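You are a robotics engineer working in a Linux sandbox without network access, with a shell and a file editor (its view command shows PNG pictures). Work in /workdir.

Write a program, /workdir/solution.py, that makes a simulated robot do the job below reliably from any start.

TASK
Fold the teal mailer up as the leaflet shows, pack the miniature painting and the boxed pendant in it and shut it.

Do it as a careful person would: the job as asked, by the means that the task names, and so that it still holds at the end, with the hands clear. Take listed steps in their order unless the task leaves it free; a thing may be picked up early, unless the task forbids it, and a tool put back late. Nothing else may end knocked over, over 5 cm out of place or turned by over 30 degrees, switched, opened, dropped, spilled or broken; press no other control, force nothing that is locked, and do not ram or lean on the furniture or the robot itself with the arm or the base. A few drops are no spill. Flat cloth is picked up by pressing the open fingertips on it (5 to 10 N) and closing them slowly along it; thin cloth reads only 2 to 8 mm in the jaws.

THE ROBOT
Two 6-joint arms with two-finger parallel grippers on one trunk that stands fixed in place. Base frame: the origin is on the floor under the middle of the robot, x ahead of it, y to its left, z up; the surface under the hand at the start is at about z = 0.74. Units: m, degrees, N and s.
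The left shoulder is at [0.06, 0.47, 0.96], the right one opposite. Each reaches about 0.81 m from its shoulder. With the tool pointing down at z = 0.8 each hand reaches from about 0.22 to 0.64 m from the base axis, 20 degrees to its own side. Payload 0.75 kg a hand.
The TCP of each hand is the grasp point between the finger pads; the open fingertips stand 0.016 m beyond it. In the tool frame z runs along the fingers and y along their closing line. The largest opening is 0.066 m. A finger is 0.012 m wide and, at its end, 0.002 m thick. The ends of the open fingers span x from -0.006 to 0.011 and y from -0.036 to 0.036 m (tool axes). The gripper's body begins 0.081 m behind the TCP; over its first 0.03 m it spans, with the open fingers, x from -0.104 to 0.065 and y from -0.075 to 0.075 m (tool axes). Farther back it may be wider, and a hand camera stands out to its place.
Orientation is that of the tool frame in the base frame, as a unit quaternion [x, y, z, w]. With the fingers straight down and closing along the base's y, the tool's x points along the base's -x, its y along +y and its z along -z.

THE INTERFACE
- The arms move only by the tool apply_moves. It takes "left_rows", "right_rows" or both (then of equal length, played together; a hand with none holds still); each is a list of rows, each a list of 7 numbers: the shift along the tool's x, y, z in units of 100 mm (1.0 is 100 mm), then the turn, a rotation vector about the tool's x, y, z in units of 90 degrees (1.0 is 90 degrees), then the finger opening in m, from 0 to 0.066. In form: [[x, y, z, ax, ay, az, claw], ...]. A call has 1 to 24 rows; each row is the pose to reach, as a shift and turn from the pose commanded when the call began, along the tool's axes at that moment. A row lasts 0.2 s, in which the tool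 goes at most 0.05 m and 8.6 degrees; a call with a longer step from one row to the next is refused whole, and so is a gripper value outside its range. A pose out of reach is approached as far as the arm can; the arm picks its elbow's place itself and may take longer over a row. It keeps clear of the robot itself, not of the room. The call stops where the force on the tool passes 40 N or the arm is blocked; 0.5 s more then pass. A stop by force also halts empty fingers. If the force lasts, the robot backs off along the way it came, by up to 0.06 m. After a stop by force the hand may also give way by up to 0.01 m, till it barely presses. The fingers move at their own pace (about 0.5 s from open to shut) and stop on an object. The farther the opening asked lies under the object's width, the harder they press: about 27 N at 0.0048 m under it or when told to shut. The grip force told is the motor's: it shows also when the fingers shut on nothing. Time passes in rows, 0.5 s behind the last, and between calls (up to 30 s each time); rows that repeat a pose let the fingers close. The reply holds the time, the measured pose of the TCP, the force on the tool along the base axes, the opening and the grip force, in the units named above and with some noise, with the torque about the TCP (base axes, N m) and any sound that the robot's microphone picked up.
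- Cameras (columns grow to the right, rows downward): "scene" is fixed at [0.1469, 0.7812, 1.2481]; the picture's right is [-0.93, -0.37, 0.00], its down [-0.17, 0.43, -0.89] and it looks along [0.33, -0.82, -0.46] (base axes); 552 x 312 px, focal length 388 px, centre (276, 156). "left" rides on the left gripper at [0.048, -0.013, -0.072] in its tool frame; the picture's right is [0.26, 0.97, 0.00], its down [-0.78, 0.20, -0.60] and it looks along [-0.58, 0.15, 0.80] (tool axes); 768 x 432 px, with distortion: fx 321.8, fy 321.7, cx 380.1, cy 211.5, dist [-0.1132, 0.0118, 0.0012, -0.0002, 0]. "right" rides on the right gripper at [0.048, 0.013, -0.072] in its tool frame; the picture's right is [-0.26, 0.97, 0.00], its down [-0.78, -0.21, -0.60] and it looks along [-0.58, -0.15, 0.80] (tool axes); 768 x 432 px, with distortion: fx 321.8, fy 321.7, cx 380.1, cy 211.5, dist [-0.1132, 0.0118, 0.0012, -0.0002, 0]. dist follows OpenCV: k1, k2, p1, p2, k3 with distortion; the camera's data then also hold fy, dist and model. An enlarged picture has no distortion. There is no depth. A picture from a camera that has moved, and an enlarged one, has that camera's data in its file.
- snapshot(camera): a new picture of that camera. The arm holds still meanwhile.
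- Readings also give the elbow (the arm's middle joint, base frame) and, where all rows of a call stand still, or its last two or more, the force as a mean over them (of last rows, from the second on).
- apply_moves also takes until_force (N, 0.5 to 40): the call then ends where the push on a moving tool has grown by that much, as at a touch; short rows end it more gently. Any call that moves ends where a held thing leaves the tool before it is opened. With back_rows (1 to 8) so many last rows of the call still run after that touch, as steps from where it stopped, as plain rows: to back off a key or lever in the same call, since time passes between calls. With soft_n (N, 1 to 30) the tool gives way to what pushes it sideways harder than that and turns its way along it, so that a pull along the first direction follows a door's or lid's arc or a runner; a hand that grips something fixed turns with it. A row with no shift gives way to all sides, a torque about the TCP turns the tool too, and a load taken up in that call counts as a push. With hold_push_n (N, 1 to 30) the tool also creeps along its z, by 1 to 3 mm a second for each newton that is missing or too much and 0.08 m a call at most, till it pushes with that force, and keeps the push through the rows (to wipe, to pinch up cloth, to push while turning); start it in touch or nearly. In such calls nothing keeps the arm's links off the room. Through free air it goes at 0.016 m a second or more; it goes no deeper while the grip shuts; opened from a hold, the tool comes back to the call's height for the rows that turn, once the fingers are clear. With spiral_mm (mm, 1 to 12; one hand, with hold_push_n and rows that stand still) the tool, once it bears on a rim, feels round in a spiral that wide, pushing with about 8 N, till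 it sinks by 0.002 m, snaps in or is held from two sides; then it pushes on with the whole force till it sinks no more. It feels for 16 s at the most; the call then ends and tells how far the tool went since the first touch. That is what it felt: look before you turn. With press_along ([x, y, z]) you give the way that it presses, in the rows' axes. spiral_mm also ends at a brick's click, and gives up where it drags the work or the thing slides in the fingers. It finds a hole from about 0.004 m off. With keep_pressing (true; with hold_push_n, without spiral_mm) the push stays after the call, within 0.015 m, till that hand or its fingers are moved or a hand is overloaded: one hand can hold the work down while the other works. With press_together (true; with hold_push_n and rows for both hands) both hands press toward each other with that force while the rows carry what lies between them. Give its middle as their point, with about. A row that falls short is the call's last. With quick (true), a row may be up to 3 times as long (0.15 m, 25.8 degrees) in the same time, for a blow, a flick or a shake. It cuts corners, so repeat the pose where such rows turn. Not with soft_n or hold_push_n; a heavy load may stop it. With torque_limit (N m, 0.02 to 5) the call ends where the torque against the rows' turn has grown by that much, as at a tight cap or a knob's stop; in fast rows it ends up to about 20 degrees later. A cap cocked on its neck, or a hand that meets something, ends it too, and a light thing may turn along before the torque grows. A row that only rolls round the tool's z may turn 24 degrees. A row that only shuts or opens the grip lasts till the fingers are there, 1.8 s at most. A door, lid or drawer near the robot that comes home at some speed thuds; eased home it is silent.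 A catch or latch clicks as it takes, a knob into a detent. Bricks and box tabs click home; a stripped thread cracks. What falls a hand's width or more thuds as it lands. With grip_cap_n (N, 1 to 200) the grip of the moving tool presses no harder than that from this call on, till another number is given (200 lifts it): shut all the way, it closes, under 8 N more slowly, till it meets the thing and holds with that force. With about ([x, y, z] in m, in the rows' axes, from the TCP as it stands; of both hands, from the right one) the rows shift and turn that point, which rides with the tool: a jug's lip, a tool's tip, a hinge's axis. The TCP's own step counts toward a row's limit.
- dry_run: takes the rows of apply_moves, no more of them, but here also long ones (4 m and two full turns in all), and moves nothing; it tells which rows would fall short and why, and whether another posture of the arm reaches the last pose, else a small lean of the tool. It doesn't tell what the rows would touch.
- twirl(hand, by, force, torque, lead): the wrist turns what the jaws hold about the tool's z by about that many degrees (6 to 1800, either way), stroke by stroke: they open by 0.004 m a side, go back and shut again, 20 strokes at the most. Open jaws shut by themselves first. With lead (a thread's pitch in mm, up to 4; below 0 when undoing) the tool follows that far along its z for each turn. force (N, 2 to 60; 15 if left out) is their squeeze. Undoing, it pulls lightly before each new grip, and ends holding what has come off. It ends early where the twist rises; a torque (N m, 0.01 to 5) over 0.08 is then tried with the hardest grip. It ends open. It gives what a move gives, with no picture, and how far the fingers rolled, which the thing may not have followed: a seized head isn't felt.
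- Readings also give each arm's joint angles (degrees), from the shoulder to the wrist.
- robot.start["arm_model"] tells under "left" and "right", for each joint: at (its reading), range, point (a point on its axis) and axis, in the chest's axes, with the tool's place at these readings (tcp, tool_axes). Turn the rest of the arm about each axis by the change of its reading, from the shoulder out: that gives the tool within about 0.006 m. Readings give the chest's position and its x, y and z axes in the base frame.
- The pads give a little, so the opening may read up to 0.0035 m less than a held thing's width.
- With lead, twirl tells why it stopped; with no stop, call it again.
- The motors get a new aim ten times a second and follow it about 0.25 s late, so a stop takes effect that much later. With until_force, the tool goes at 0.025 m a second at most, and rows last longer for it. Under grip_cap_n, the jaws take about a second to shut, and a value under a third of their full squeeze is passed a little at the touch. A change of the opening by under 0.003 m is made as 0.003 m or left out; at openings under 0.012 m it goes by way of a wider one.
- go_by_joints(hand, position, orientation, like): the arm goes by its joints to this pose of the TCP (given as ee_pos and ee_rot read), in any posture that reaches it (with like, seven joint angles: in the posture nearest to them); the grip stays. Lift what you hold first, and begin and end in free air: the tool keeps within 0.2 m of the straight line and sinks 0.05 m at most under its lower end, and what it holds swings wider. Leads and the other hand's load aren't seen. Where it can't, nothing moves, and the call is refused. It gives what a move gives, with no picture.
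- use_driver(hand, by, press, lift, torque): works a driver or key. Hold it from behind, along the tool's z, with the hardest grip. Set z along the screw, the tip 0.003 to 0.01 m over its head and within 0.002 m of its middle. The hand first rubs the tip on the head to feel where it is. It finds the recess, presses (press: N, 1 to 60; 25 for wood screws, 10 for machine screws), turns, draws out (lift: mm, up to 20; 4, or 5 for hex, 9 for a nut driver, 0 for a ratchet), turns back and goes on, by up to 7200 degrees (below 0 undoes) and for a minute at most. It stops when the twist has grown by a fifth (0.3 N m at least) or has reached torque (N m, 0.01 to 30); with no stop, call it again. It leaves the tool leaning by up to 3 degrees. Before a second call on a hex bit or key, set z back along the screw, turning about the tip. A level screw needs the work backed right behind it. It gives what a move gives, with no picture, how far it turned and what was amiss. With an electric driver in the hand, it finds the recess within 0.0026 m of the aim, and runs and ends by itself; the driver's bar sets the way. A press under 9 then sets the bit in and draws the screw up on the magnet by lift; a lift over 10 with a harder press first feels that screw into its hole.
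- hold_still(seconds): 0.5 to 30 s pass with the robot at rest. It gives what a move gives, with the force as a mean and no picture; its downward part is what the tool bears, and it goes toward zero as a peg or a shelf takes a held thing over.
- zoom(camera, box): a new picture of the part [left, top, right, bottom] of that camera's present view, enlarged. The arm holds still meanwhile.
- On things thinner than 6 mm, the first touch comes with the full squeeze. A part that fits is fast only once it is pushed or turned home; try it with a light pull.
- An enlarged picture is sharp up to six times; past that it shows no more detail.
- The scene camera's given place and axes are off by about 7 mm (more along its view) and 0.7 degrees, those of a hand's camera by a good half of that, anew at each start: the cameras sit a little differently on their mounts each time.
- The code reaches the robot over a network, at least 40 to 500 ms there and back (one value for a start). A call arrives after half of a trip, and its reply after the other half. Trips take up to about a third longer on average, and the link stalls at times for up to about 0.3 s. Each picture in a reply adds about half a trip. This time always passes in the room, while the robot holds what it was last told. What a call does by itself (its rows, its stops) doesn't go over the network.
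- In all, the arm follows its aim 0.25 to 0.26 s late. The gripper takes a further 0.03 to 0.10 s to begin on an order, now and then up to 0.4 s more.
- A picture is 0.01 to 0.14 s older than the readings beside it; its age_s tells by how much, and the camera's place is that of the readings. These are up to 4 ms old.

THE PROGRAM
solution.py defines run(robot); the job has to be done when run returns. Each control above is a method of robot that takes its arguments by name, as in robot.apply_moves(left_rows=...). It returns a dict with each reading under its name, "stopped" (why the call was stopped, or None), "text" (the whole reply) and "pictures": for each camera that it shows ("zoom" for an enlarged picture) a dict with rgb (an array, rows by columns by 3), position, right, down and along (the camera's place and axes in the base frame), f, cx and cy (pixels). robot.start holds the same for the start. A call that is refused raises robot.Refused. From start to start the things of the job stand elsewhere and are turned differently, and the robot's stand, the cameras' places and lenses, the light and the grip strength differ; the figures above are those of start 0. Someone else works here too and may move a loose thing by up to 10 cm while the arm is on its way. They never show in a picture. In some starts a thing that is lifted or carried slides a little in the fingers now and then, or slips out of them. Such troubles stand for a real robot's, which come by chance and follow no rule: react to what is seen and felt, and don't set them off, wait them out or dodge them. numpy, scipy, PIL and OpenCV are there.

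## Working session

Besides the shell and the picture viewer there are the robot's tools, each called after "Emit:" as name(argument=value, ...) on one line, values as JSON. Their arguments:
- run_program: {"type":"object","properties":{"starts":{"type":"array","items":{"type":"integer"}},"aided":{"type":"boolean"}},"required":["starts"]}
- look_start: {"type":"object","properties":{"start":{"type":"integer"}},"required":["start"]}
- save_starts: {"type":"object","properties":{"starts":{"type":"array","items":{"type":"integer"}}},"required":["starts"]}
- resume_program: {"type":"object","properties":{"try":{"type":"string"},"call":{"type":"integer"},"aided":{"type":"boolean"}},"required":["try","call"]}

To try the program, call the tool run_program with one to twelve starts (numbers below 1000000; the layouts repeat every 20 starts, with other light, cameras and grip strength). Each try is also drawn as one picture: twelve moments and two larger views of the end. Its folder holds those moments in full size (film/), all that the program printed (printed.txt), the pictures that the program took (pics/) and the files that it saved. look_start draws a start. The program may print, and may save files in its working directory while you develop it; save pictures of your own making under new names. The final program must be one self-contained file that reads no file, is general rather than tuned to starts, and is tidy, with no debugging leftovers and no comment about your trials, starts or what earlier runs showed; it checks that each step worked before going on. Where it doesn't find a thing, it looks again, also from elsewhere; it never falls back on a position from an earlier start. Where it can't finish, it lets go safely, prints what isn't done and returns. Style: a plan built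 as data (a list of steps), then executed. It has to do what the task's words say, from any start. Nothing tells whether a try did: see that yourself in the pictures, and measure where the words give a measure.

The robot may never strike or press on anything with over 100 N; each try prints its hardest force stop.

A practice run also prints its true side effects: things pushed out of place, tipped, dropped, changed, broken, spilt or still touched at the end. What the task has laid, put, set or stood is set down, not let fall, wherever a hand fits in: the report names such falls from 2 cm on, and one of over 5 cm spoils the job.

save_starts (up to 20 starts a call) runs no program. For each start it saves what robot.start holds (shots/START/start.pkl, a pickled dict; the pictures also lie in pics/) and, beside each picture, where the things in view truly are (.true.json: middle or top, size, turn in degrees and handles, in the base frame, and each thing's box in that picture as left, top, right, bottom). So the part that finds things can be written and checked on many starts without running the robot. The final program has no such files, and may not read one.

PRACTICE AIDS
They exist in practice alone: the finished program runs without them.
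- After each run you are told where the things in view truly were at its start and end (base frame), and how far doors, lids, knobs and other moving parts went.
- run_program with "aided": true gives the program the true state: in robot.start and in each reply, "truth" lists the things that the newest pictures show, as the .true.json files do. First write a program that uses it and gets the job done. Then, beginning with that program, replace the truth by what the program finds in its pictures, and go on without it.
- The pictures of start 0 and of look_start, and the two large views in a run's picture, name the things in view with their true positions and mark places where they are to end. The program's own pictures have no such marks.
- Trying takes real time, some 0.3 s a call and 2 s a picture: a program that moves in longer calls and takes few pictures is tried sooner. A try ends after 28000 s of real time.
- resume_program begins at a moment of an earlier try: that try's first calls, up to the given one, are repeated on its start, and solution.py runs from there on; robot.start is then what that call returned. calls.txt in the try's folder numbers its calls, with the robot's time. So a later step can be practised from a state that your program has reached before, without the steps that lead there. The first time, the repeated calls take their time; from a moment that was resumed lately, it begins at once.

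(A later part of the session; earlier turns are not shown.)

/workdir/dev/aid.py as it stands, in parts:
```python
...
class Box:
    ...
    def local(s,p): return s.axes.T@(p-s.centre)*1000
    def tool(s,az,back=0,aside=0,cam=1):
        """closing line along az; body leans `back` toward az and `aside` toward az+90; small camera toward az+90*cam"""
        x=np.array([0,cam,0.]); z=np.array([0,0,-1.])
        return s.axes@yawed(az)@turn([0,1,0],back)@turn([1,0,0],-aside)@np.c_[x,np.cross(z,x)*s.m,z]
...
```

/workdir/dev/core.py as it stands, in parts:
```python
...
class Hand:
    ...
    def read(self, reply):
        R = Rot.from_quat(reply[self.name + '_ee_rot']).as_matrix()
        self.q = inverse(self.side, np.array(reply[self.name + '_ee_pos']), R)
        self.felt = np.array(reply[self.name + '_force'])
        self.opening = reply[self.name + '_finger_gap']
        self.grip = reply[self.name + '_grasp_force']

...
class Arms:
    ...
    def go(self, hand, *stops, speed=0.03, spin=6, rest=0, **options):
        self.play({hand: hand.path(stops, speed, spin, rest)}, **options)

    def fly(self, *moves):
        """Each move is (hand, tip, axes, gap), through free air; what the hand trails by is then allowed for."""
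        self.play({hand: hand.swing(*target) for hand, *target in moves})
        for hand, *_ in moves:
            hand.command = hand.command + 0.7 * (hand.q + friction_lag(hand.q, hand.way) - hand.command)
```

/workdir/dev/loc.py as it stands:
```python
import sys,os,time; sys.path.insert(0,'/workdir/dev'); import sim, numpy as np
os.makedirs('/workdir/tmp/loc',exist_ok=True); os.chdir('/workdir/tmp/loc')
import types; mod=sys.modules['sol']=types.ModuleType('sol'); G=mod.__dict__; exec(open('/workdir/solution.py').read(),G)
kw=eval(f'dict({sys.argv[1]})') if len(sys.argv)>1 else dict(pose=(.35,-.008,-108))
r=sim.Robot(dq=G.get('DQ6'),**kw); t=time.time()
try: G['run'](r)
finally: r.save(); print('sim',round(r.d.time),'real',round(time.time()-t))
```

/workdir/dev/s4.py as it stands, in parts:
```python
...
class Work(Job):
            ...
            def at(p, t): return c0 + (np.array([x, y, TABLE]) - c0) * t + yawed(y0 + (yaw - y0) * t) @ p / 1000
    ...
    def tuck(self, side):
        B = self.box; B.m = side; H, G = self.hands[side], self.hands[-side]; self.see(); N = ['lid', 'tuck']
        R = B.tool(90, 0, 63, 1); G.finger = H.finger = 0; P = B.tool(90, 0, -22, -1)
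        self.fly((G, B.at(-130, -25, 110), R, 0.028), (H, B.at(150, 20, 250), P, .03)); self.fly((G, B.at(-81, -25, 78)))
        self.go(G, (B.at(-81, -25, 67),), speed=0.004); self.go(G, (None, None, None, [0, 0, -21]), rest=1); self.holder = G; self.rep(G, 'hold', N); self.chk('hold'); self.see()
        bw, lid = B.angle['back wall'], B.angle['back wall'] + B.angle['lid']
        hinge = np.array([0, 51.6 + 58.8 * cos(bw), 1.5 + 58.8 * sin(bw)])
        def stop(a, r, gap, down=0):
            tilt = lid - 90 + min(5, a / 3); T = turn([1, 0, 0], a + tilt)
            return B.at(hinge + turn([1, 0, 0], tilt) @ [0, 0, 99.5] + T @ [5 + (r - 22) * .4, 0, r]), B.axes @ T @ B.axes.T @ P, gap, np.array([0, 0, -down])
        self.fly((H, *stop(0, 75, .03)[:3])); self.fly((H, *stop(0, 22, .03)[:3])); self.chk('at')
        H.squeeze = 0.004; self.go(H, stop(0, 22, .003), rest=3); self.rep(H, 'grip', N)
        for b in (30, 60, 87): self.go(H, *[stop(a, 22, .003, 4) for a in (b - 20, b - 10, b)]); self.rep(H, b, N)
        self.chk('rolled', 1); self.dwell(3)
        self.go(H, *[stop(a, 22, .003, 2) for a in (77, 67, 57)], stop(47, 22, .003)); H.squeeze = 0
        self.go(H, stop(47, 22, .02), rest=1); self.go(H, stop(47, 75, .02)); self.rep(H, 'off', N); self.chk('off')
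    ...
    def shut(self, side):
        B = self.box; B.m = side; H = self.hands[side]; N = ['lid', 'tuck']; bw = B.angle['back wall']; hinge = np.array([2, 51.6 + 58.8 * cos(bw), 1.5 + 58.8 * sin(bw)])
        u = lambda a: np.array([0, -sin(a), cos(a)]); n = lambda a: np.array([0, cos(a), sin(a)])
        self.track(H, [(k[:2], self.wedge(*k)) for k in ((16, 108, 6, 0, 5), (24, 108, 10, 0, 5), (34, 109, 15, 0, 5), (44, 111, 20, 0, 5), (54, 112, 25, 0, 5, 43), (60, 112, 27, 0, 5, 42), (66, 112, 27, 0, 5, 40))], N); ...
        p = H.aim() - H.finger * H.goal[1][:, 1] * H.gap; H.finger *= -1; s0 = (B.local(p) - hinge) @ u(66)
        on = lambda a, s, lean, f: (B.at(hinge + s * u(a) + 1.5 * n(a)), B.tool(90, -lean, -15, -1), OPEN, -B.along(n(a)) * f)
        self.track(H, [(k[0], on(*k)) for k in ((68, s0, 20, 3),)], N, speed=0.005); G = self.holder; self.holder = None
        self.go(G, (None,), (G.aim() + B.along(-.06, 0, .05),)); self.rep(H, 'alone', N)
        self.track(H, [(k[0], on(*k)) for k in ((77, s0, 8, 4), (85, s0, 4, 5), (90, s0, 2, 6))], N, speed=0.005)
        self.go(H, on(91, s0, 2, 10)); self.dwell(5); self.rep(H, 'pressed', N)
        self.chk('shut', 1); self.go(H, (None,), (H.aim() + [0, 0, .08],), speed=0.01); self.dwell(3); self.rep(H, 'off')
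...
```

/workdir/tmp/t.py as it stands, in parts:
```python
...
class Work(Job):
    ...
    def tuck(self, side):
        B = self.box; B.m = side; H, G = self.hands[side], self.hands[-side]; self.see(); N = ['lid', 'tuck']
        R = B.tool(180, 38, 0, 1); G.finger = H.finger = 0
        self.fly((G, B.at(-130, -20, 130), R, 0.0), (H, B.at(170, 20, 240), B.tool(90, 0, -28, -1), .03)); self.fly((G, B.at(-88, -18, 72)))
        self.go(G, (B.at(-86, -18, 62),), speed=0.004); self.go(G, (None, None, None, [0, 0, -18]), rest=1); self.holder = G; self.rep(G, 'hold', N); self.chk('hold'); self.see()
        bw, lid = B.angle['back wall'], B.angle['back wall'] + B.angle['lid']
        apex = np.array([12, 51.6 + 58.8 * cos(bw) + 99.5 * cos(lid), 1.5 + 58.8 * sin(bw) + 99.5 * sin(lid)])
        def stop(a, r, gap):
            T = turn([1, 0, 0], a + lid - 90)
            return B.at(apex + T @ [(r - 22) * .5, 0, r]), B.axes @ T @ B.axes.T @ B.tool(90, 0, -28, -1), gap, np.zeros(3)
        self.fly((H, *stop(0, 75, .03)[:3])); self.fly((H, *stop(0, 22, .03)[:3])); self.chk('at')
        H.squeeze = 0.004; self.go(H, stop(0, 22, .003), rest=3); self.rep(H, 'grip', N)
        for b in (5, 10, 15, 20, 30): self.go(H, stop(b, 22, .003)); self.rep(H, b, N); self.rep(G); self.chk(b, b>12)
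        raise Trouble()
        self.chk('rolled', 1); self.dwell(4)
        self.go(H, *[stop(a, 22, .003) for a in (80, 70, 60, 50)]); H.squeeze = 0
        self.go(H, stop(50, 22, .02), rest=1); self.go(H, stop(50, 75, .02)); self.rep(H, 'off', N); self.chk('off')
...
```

```bash
cd /workdir; grep -n "squeezed\|slid\|opened\|click\| on aim\| 17 aim\|== step\|hold aim\|free" runs/044_start6/printed.txt | cut -c1-190 | tail -24; python3 - <<'E'
import pickle,cv2,numpy as np
S=pickle.load(open('/workdir/runs/044_start6/snap28.pkl','rb')); T=pickle.load(open('/workdir/runs/044_start6/snap26.pkl','rb'))
import glob
ims=[S['pics']['left']['rgb'],S['pics']['right']['rgb'],T['pics']['scene']['rgb'],cv2.imread(sorted(glob.glob('/workdir/runs/044_start6/film/*'))[-1])[...,::-1]]
ims=[cv2.resize(i,(768,432)) for i in ims]
cv2.imwrite('/workdir/tmp/m.png',np.vstack([np.hstack(ims[:2]),np.hstack(ims[2:])])[...,::-1])
E
```

```text
1:   hold aim [-46. -10.   3.] err [-0.3 -0.4 -0.8] g 0 push [  0.   0. -22.] felt [ 3.  4. 27.] [363.   1.] y-92 t0 bw=88 fw=88 lbe=89 lfe=89 liw=86 low=90 lwt=94 rbe=90 rfe=90
2:== step 18 done, call 216, t 407 [363.   1.] y-92 t0 bw=88 fw=88 lbe=89 lfe=89 liw=86 low=90 lwt=94 rbe=90 rfe=90
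9:== step 19 done, call 228, t 430 [363.   1.] y-92 t0 bw=88 fw=88 lbe=89 lfe=89 liw=86 low=90 lwt=94 rbe=90 rfe=90 riw=14
17:== step 20 done, call 238, t 444 [363.   1.] y-92 t0 bw=88 fw=89 lbe=89 lfe=89 liw=86 low=90 lwt=94 rbe=90 rfe=90 riw=22 row=82 rwt=5
27:== step 21 done, call 249, t 459 [364.  -6.] y-91 t0 bw=88 fw=89 lbe=89 lfe=89 liw=86 low=90 lwt=94 rbe=89 rfe=89 riw=54 row=89 rwt=98
28:   squeezed aim [90. -4. 11.] err [-0.5  2.9  5.5] g 8 push [0. 0. 0.] felt [-4.  4. -2.] [365.  -5.] y-93 t0 bw=88 fw=89 lwt=94 riw=110 row=90 rwt=70
29:NOTE ['heard: click']
30:   slid aim [90. -1. 10.] err [-0.6  0.8  1.8] g 9 push [  0.   0. -10.] felt [ 7. -6. 17.] [365.  -5.] y-93 t0 bw=89 fw=89 lwt=94 riw=99 row=90 rwt=81
31:   opened aim [89. -0. 12.] err [ 3.8  2.5 -6. ] g 40 push [0. 0. 0.] felt [ 5. -2.  0.] [370.   2.] y-93 t0 bw=89 fw=89 lwt=93 riw=97 row=90 rwt=82
32:   on aim [83. -4. 64.] err [-0.8  0.6  1.4] g 0 push [0. 0. 0.] felt [-1.  0.  3.] [370.   2.] y-93 t0 bw=89 fw=89 lwt=93 riw=97 row=90 rwt=82
33:   17 aim [83. -4. 64.] err [ 0.1  0.5 -2.3] g 0 push [  0.   0. -17.] felt [ 1. -0. 17.] [370.   2.] y-93 t1 bw=89 fw=89 lwt=93 riw=87 row=90 rwt=92
34:== step 22 done, call 258, t 475 [369.   1.] y-94 t0 bw=89 fw=89 lbe=89 lfe=89 liw=86 low=90 lwt=93 rbe=89 rfe=89 riw=87 row=90 rwt=92
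35:   hold aim [-9. -0.  3.] err [ 0.7  1.6 -0.2] g 50 push [  0.   0. -24.] felt [-6. -5. 28.] [370.   0.] y-94 t0 
46:   free aim [ 58.  -3. 112.] err [1.5 2.4 0.2] g 66 push [0. 0. 0.] felt [-4.  5. -7.] [370.   0.] y-94 t0 rlw=95
48:== step 23 done, call 283, t 510 [371.  -1.] y-94 t0 bw=90 fw=90 lbe=89 lfe=89 liw=86 low=90 lwt=93 rbe=89 rfe=89 riw=87 rlw=95 row=90 rwt=92
49:   hold aim [-9.  0.  3.] err [2.7 1.8 0.8] g 51 push [  0.   0. -24.] felt [-6. -2. 27.] [371.  -1.] y-94 t0 rlw=95
60:   free aim [ 58.  -3. 112.] err [ 2.1  2.6 -1.9] g 66 push [0. 0. 0.] felt [-5.  8. -6.] [371.   0.] y-94 t0 llw=94 rlw=95
62:== step 24 done, call 311, t 564 [371.  -1.] y-94 t0 bw=90 fw=90 lbe=89 lfe=89 liw=87 llw=94 low=90 lwt=93 rbe=89 rfe=89 riw=88 rlw=94 row=90 rwt=92
66:== step 25 done, call 329, t 597 [370.   2.] y-95 t0 bw=90 fw=90 lbe=89 lfe=89 liw=87 llw=94 low=90 lwt=92 rbe=89 rfe=89 riw=88 rlw=94 row=90 rwt=92
70:== step 26 done, call 345, t 617 [368.  -1.] y-94 t0 bw=90 fw=90 lbe=89 lfe=89 liw=87 llw=94 low=90 lwt=92 rbe=89 rfe=89 riw=88 rlw=94 row=90 rwt=92
71:   hold aim [-81. -25.  67.] err [ 2.3 -1.7 -0.4] g 27 push [  0.   0. -21.] felt [-1. -5. 22.] [368.  -1.] y-94 t0 llw=94 rlw=94
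77:== step 27 done, call 362, t 644 [367.   0.] y-94 t0 bw=90 fw=90 lbe=89 lfe=89 liw=84 llw=94 low=90 lwt=95 rbe=89 rfe=89 riw=88 rlw=94 row=90 rwt=92 tf=49
82:== step 28 done, call 371, t 655 [367.   0.] y-94 t0 bw=91 fw=90 lbe=89 lfe=90 liw=84 llw=94 low=90 lwt=95 l=10 rbe=89 rfe=89 riw=88 rlw=94 row=90 rwt=92 tf=111
90:== step 99 done, call 377, t 663 [367.   0.] y-94 t0 bw=91 fw=90 lbe=89 lfe=89 liw=84 llw=96 low=90 lwt=95 l=38 rbe=90 rfe=89 riw=88 rlw=94 row=90 rwt=92 tf=113
```

View /workdir/tmp/m.png

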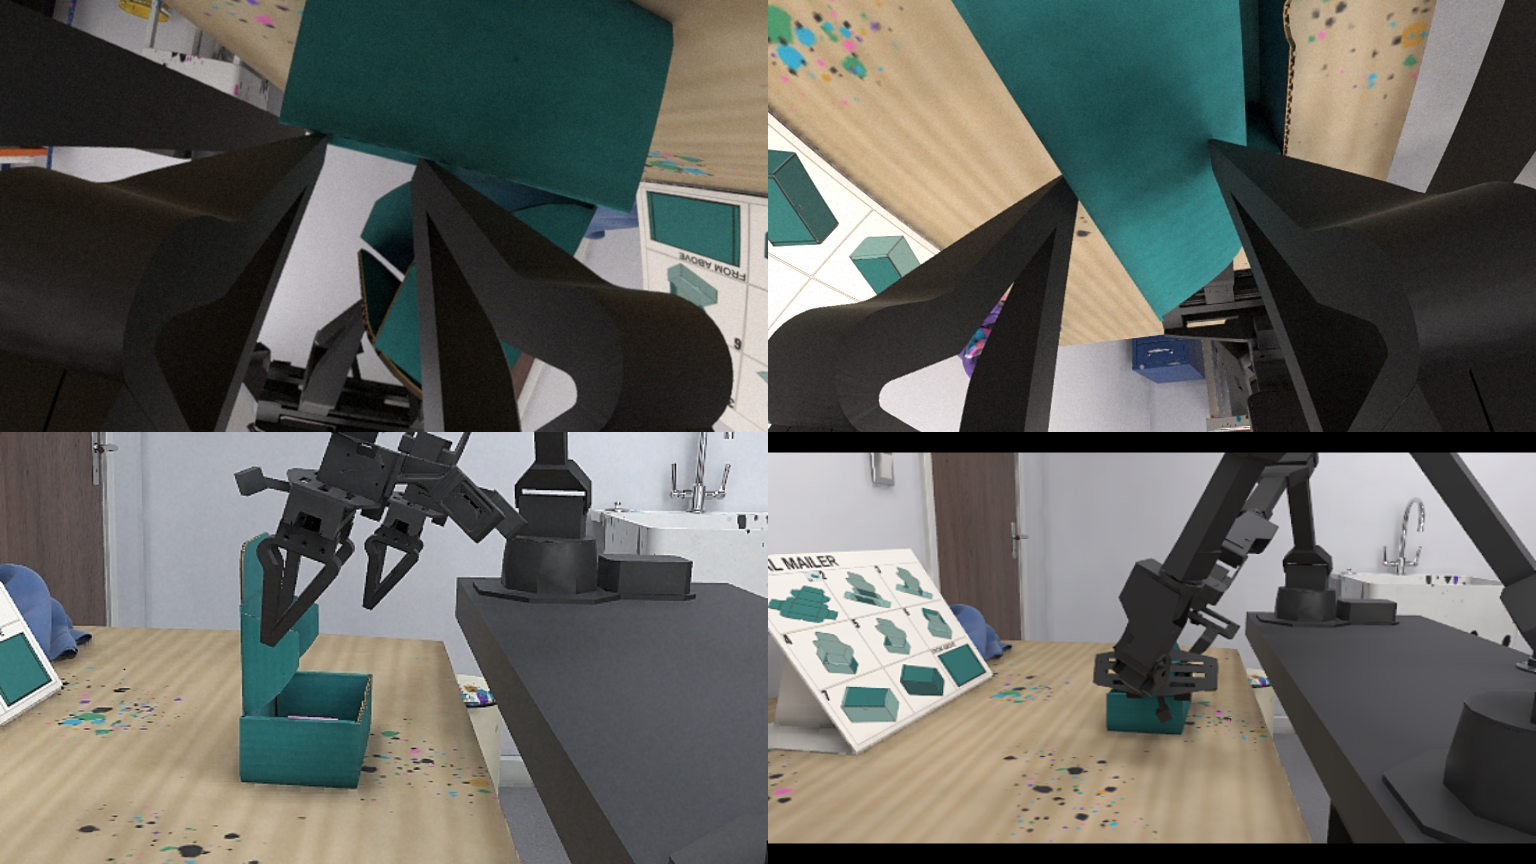

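```bash
cd /workdir
python3 - <<'E'
s=open('dev/s4.py').read()
s=s.replace("R = B.tool(90, 0, 63, 1); G.finger = H.finger = 0","R = B.tool(180, 45, 5, 1); G.finger = H.finger = 0")
s=s.replace("self.fly((G, B.at(-130, -25, 110), R, 0.028), (H, B.at(150, 20, 250), P, .03)); self.fly((G, B.at(-81, -25, 78)))","self.fly((G, B.at(-130, -20, 110), R, 0.0), (H, B.at(150, 20, 250), P, .03)); self.fly((G, B.at(-84, -20, 74)))")
s=s.replace("B.at(-81, -25, 67)","B.at(-84, -20, 63)").replace("self.go(G, (None, None, None, [0, 0, -21]), rest=1); self.holder = G","self.go(G, (None, None, None, [0, 0, -18]), rest=1); self.holder = G")
s=s.replace("((16, 108, 6, 0, 5), (24, 108, 10, 0, 5), (34, 109, 15, 0, 5), (44, 111, 20, 0, 5), (54, 112, 25, 0, 5, 43), (60, 112, 27, 0, 5, 42), (66, 112, 27, 0, 5, 40))","((16, 107, 6, 0, 5), (25, 106, 10, 0, 5), (35, 106, 15, 0, 5), (45, 107, 20, 0, 5), (54, 108, 25, 0, 5, 43), (60, 108, 27, 0, 5, 42), (68, 108, 27, 0, 5, 39))")
s=s.replace("(B.local(p) - hinge) @ u(66)","(B.local(p) - hinge) @ u(68)").replace("for k in ((68, s0, 20, 3),)","for k in ((70, s0, 20, 3),)")
open('dev/s4.py','w').write(s)
E
cat dev/core.py dev/aid.py dev/s4.py > solution.py; SOFT=.9 FROM=26 TO=27 python3 dev/loc.py "pose=(.368,0,-94),angles={'front wall':88,'back wall':88,'ear':90,'outer wall':90,'wall top':90,'inner wall':90,'lid wing':94}" | cut -c1-200 | head -4;  SOFT=.9 FROM=27 TO=29 PRE="B=w.box; G=w.hands[-1]; w.fly((G,B.at(-130,-25,110),B.tool(180,45,5,1),0.),(w.hands[1],B.at(26,-10,215),B.tool(90,-40,-22,-1),.02)); w.fly((G,B.at(-84,-20,74))); w.go(G,(B.at(-84,-20,63),),speed=.004); w.go(G,(None,None,None,[0,0,-18])); w.holder=G" python3 dev/loc.py "pose=(.36,0,-91),angles={'front wall':88,'back wall':88,'ear':90,'outer wall':90,'wall top':90,'inner wall':90,'lid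 wing':94,'tuck flap':49}" | cut -c1-200 | grep "touch\|TROU"; cp runs/044_start6/state26.pkl state.pkl
```

```text
   hold aim [-84. -20.  63.] err [ 0.9 -0.7 -0.1] g -1 push [  0.   0. -18.] felt [-0. -1. 18.] [368.   0.] y-94 t0 llw=94 rlw=94
    hold touch ['l:left wall top'] near [] 
    at touch ['l:left wall top'] near [] 
   grip aim [  5.  58. 182.] err [ 0.7 -0.4 -2.8] g 3 push [0. 0. 0.] felt [1. 0. 2.] [368.   0.] y-94 t0 llw=94 rlw=94
    at touch ['l:left wall top'] near [] 
    entry touch ['r:tuck flap', 'l:left wall top', 'r:lid'] near [] 
    shut touch ['r:front wall', 'r:lid', 'r:tuck flap', 'l:left wall top'] near [] 
```

```bash
cd /workdir; ls; wc -l dev/*.py solution.py
```

```text
dev
pics
runs
shots
solution.py
start0
state.pkl
tmp
    54 dev/aid.py
   230 dev/core.py
    21 dev/e1.py
    18 dev/e10.py
    20 dev/e11.py
     7 dev/e12.py
    25 dev/e13.py
    21 dev/e14.py
    28 dev/e15.py
    25 dev/e16.py
    22 dev/e17.py
    19 dev/e18.py
    17 dev/e19.py
    24 dev/e2.py
    12 dev/e20.py
    21 dev/e21.py
    31 dev/e22.py
    36 dev/e23.py
    35 dev/e24.py
    23 dev/e3.py
    19 dev/e4.py
    21 dev/e5.py
    19 dev/e6.py
    20 dev/e7.py
    26 dev/e8.py
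    28 dev/e9.py
    50 dev/geo.py
    45 dev/h6.py
    31 dev/lib0.py
    81 dev/lib1.py
   109 dev/lib2.py
     7 dev/loc.py
    77 dev/s1.py
    87 dev/s1b.py
   108 dev/s2.py
   178 dev/s3.py
   277 dev/s4.py
   166 dev/sim.py
    67 dev/vis.py
   561 solution.py
  2666 total
```

```bash
cd /workdir; cat dev/core.py
```

```text
import re

import numpy as np
from scipy.spatial.transform import Rotation as Rot

TABLE = 0.74
SIDE = {'left': -1, 'right': 1}
HAND_OF = {-1: 'left', 1: 'right'}
UPPER, FORE, WRIST, KINK = 0.30585, 0.3, 0.19973, np.radians(11.226)
TIP = np.array([0.0025, 0, 0.016])
STIFFNESS = np.array([70, 280, 350, 50, 100, 20.0])
OPEN = 0.066


class Trouble(Exception):
    """A step cannot go on as planned."""


def turn(axis, deg):
    axis = np.array(axis, float)
    return Rot.from_rotvec(axis / np.linalg.norm(axis) * np.radians(deg)).as_matrix()


def rot_z(a):
    c, s = np.cos(a), np.sin(a)
    return np.array([[c, -s, 0], [s, c, 0], [0, 0, 1.0]])


def rot_y(a):
    c, s = np.cos(a), np.sin(a)
    return np.array([[c, 0, s], [0, 1.0, 0], [-s, 0, c]])


def yawed(deg):
    return rot_z(np.radians(deg))


def heading(deg):
    return yawed(deg)[:, 0]


def cos(deg):
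    return np.cos(np.radians(deg))


def sin(deg):
    return np.sin(np.radians(deg))


def shoulder(side):
    return np.array([0.06, -0.47 * side, 0.96])


def chain(side, q):
    """TCP place and axes, and a point and direction for each joint's axis."""
    s, A = shoulder(side), rot_z(q[0])
    elbow = s + A @ rot_y(q[1] + KINK)[:, 2] * UPPER
    B = A @ rot_y(q[1] + q[2])
    wrist = elbow + B[:, 2] * FORE
    C = B @ rot_z(q[3])
    R = C @ rot_y(q[4]) @ rot_z(q[5])
    return (wrist + R[:, 2] * WRIST, R, np.array([s, s, elbow, wrist, wrist, wrist]),
            np.array([A[:, 2], A[:, 1], A[:, 1], B[:, 2], C[:, 1], R[:, 2]]))


def forward(side, q):
    return chain(side, q)[:2]


def inverse(side, p, R):
    w = p - R[:, 2] * WRIST - shoulder(side)
    c = (w @ w - UPPER ** 2 - FORE ** 2) / (2 * UPPER * FORE)
    if c > 0.995:
        raise Trouble(f'the {HAND_OF[side]} hand cannot reach {p.round(3)}')
    bend = np.arccos(c)
    q0 = np.arctan2(w[1], w[0])
    q1 = np.arctan2(np.hypot(w[0], w[1]), w[2]) - np.arctan2(FORE * np.sin(bend), UPPER + FORE * c) - KINK
    M = (rot_z(q0) @ rot_y(q1 + bend + KINK)).T @ R
    return np.array([q0, q1, bend + KINK, np.arctan2(M[1, 2], M[0, 2]),
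                     np.arccos(np.clip(M[2, 2], -1, 1)), np.arctan2(M[2, 1], -M[2, 0])])


def friction_lag(q, way):
    """How far each joint trails its command, by the way (-1 to 1) it last moved."""
    load = 0.7 * np.sin(q[1] + KINK) + 0.3 * np.sin(q[1] + q[2])
    rising = np.array([.2, np.interp(load, [.4, .65, .8, .9], [.45, .3, .12, -.25]),
                       np.interp(load, [.4, .65, .85], [.4, .5, 1]), .25, .25, .3])
    falling = np.array([-.2, np.interp(load, [.37, .62, .71, .85], [-.52, -1.05, -1.4, -2]),
                        np.interp(load, [.4, .65, .8, .9], [-.5, -.35, -.15, .15]), -.25, -.3, -.3])
    return np.radians((rising + falling) / 2 + (rising - falling) / 2 * way)


class Hand:
    """One soft arm. Goals are true fingertip poses; commands allow for joint offsets, friction and load."""

    def __init__(self, side):
        self.side, self.name = side, HAND_OF[side]
        self.offsets = np.zeros(6)
        self.way = np.zeros(6)
        self.finger = 0         # the fingertip that goals refer to: -1 or 1 along tool y, 0 for their middle
        self.squeeze = 0.0      # how far the asked opening lies under the expected one
        self.gap = OPEN

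    def read(self, reply):
        R = Rot.from_quat(reply[self.name + '_ee_rot']).as_matrix()
        self.q = inverse(self.side, np.array(reply[self.name + '_ee_pos']), R)
        self.felt = np.array(reply[self.name + '_force'])
        self.opening = reply[self.name + '_finger_gap']
        self.grip = reply[self.name + '_grasp_force']

    def restart(self, command=None):
        """Take the measured pose as the goal."""
        self.goal = self.pose()
        self.push = np.zeros(3)
        self.command = self.q + friction_lag(self.q, self.way) if command is None else command

    def pose(self):
        return forward(self.side, self.q + self.offsets)

    def lever(self, gap=None):
        return TIP + [0, self.finger * (self.gap if gap is None else gap) / 2, 0]

    def tip(self):
        p, R = self.pose()
        return p + R @ self.lever()

    def aim(self):
        p, R = self.goal
        return p + R @ self.lever()

    def jacobian(self, q):
        p, R, points, axes = chain(self.side, q)
        return np.cross(axes, p + R @ self.lever() - points)

    def missing_push(self):
        """The further force that would bring the fingertip to its goal."""
        J = self.jacobian(self.q)
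        return np.linalg.solve(J.T @ (J / STIFFNESS[:, None]), self.aim() - self.tip())

    def path(self, stops, speed=0.03, spin=6, rest=0):
        """Rows (tip, axes, gap, push) through stops given alike; None keeps a value, but drops a push."""
        last, rows = (self.aim(), self.goal[1], self.gap, self.push), []
        for stop in stops:
            p0, R0, gap0, push0 = last
            p, R, gap, push = (list(stop) + [None] * 3)[:4]
            last = p, R, gap, push = (p0 if p is None else np.array(p, float), R0 if R is None else R,
                                      gap0 if gap is None else gap, np.zeros(3) if push is None else np.array(push, float))
            rotation = Rot.from_matrix(R0.T @ R).as_rotvec()
            n = max(1, int(np.ceil(max(np.linalg.norm(p - p0) / speed, np.degrees(np.linalg.norm(rotation)) / spin,
                                       np.linalg.norm((push - push0) * [1, 1, .25]) / 1.3))))
            rows += [(p0 + (p - p0) * t, R0 @ Rot.from_rotvec(rotation * t).as_matrix(), gap0 + (gap - gap0) * t,
                      push0 + (push - push0) * t) for t in np.arange(1, n + 1) / n]
        return rows + rows[-1:] * rest

    def swing(self, p=None, R=None, gap=None):
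        """Like path, through free air, turning the way that the joints allow."""
        p0 = self.aim()
        p, R, gap = p0 if p is None else p, self.goal[1] if R is None else R, self.gap if gap is None else gap
        qa, qb = inverse(self.side, *self.goal), inverse(self.side, p - R @ self.lever(gap), R)
        n = 1 + int(max(np.degrees(np.abs(qb - qa)[[0, 3, 4, 5]]).max() / 6, np.linalg.norm(p - p0) / 0.03))
        return self.path([(p0 + (p - p0) * t, forward(self.side, qa + (qb - qa) * t)[1], self.gap + (gap - self.gap) * t)
                          for t in np.arange(1, n + 1) / n], 0.035, 7)

    def states(self, rows):
        out, way = [], self.way
        before = inverse(self.side, *self.goal) - self.offsets
        for p, R, gap, push in rows:
            goal = (p - R @ self.lever(gap), R)
            q = inverse(self.side, *goal) - self.offsets
            way, before = np.clip(way + np.degrees(q - before) / 0.15, -1, 1), q
            out.append((q + friction_lag(q, way) + self.jacobian(q) @ push / STIFFNESS, gap, way, goal, push))
        return out

    def rows(self, states):
        origin, axes = forward(self.side, self.command)
        out = []
        for command, gap, *_ in states:
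            p, R = forward(self.side, command)
            out.append([*map(float, axes.T @ (p - origin) * 10),
                        *map(float, Rot.from_matrix(axes.T @ R).as_rotvec() / (np.pi / 2)),
                        float(np.clip(gap - self.squeeze, 0, OPEN))])
        return out


class Arms:
    """Plays fingertip paths on one hand or both."""

    def __init__(self, robot):
        self.robot = robot
        self.hands = {side: Hand(side) for side in HAND_OF}
        self.take(robot.start if 'left_ee_pos' in robot.start else robot.hold_still(seconds=0.5))
        for hand in self.hands.values():
            hand.restart(hand.q)

    def take(self, reply):
        self.reply = reply
        for hand in self.hands.values():
            hand.read(reply)

    def play(self, paths, **options):
        n = max(map(len, paths.values()))
        states = {hand: hand.states(rows + rows[-1:] * (n - len(rows))) for hand, rows in paths.items()}
        i = stops = 0
        while i < n:
            reply = self.robot.apply_moves(**{hand.name + '_rows': hand.rows(s[i:i + 24]) for hand, s in states.items()},
                                           **options)
            self.take(reply)
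            why = str(reply['stopped'] or '')
            i = min(n, i + (int(re.search(r'row (\d+)', why)[1]) if 'left the tool' in why else 24))
            for hand, s in states.items():
                hand.command, hand.gap, hand.way, hand.goal, hand.push = s[i - 1]
                if why:
                    hand.command = hand.q
            if why and 'left the tool' not in why or 'out of reach' in reply['text']:
                for hand in self.hands.values():
                    if hand in states or f'({hand.name} hand)' in why:
                        hand.restart(hand.q)
                raise Trouble(why or 'a pose was out of reach')
            i -= bool(why) and i == n and stops < 3
            stops += bool(why)

    def go(self, hand, *stops, speed=0.03, spin=6, rest=0, **options):
        self.play({hand: hand.path(stops, speed, spin, rest)}, **options)

    def fly(self, *moves):
        """Each move is (hand, tip, axes, gap), through free air; what the hand trails by is then allowed for."""
        self.play({hand: hand.swing(*target) for hand, *target in moves})
        for hand, *_ in moves:
            hand.command = hand.command + 0.7 * (hand.q + friction_lag(hand.q, hand.way) - hand.command)
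```

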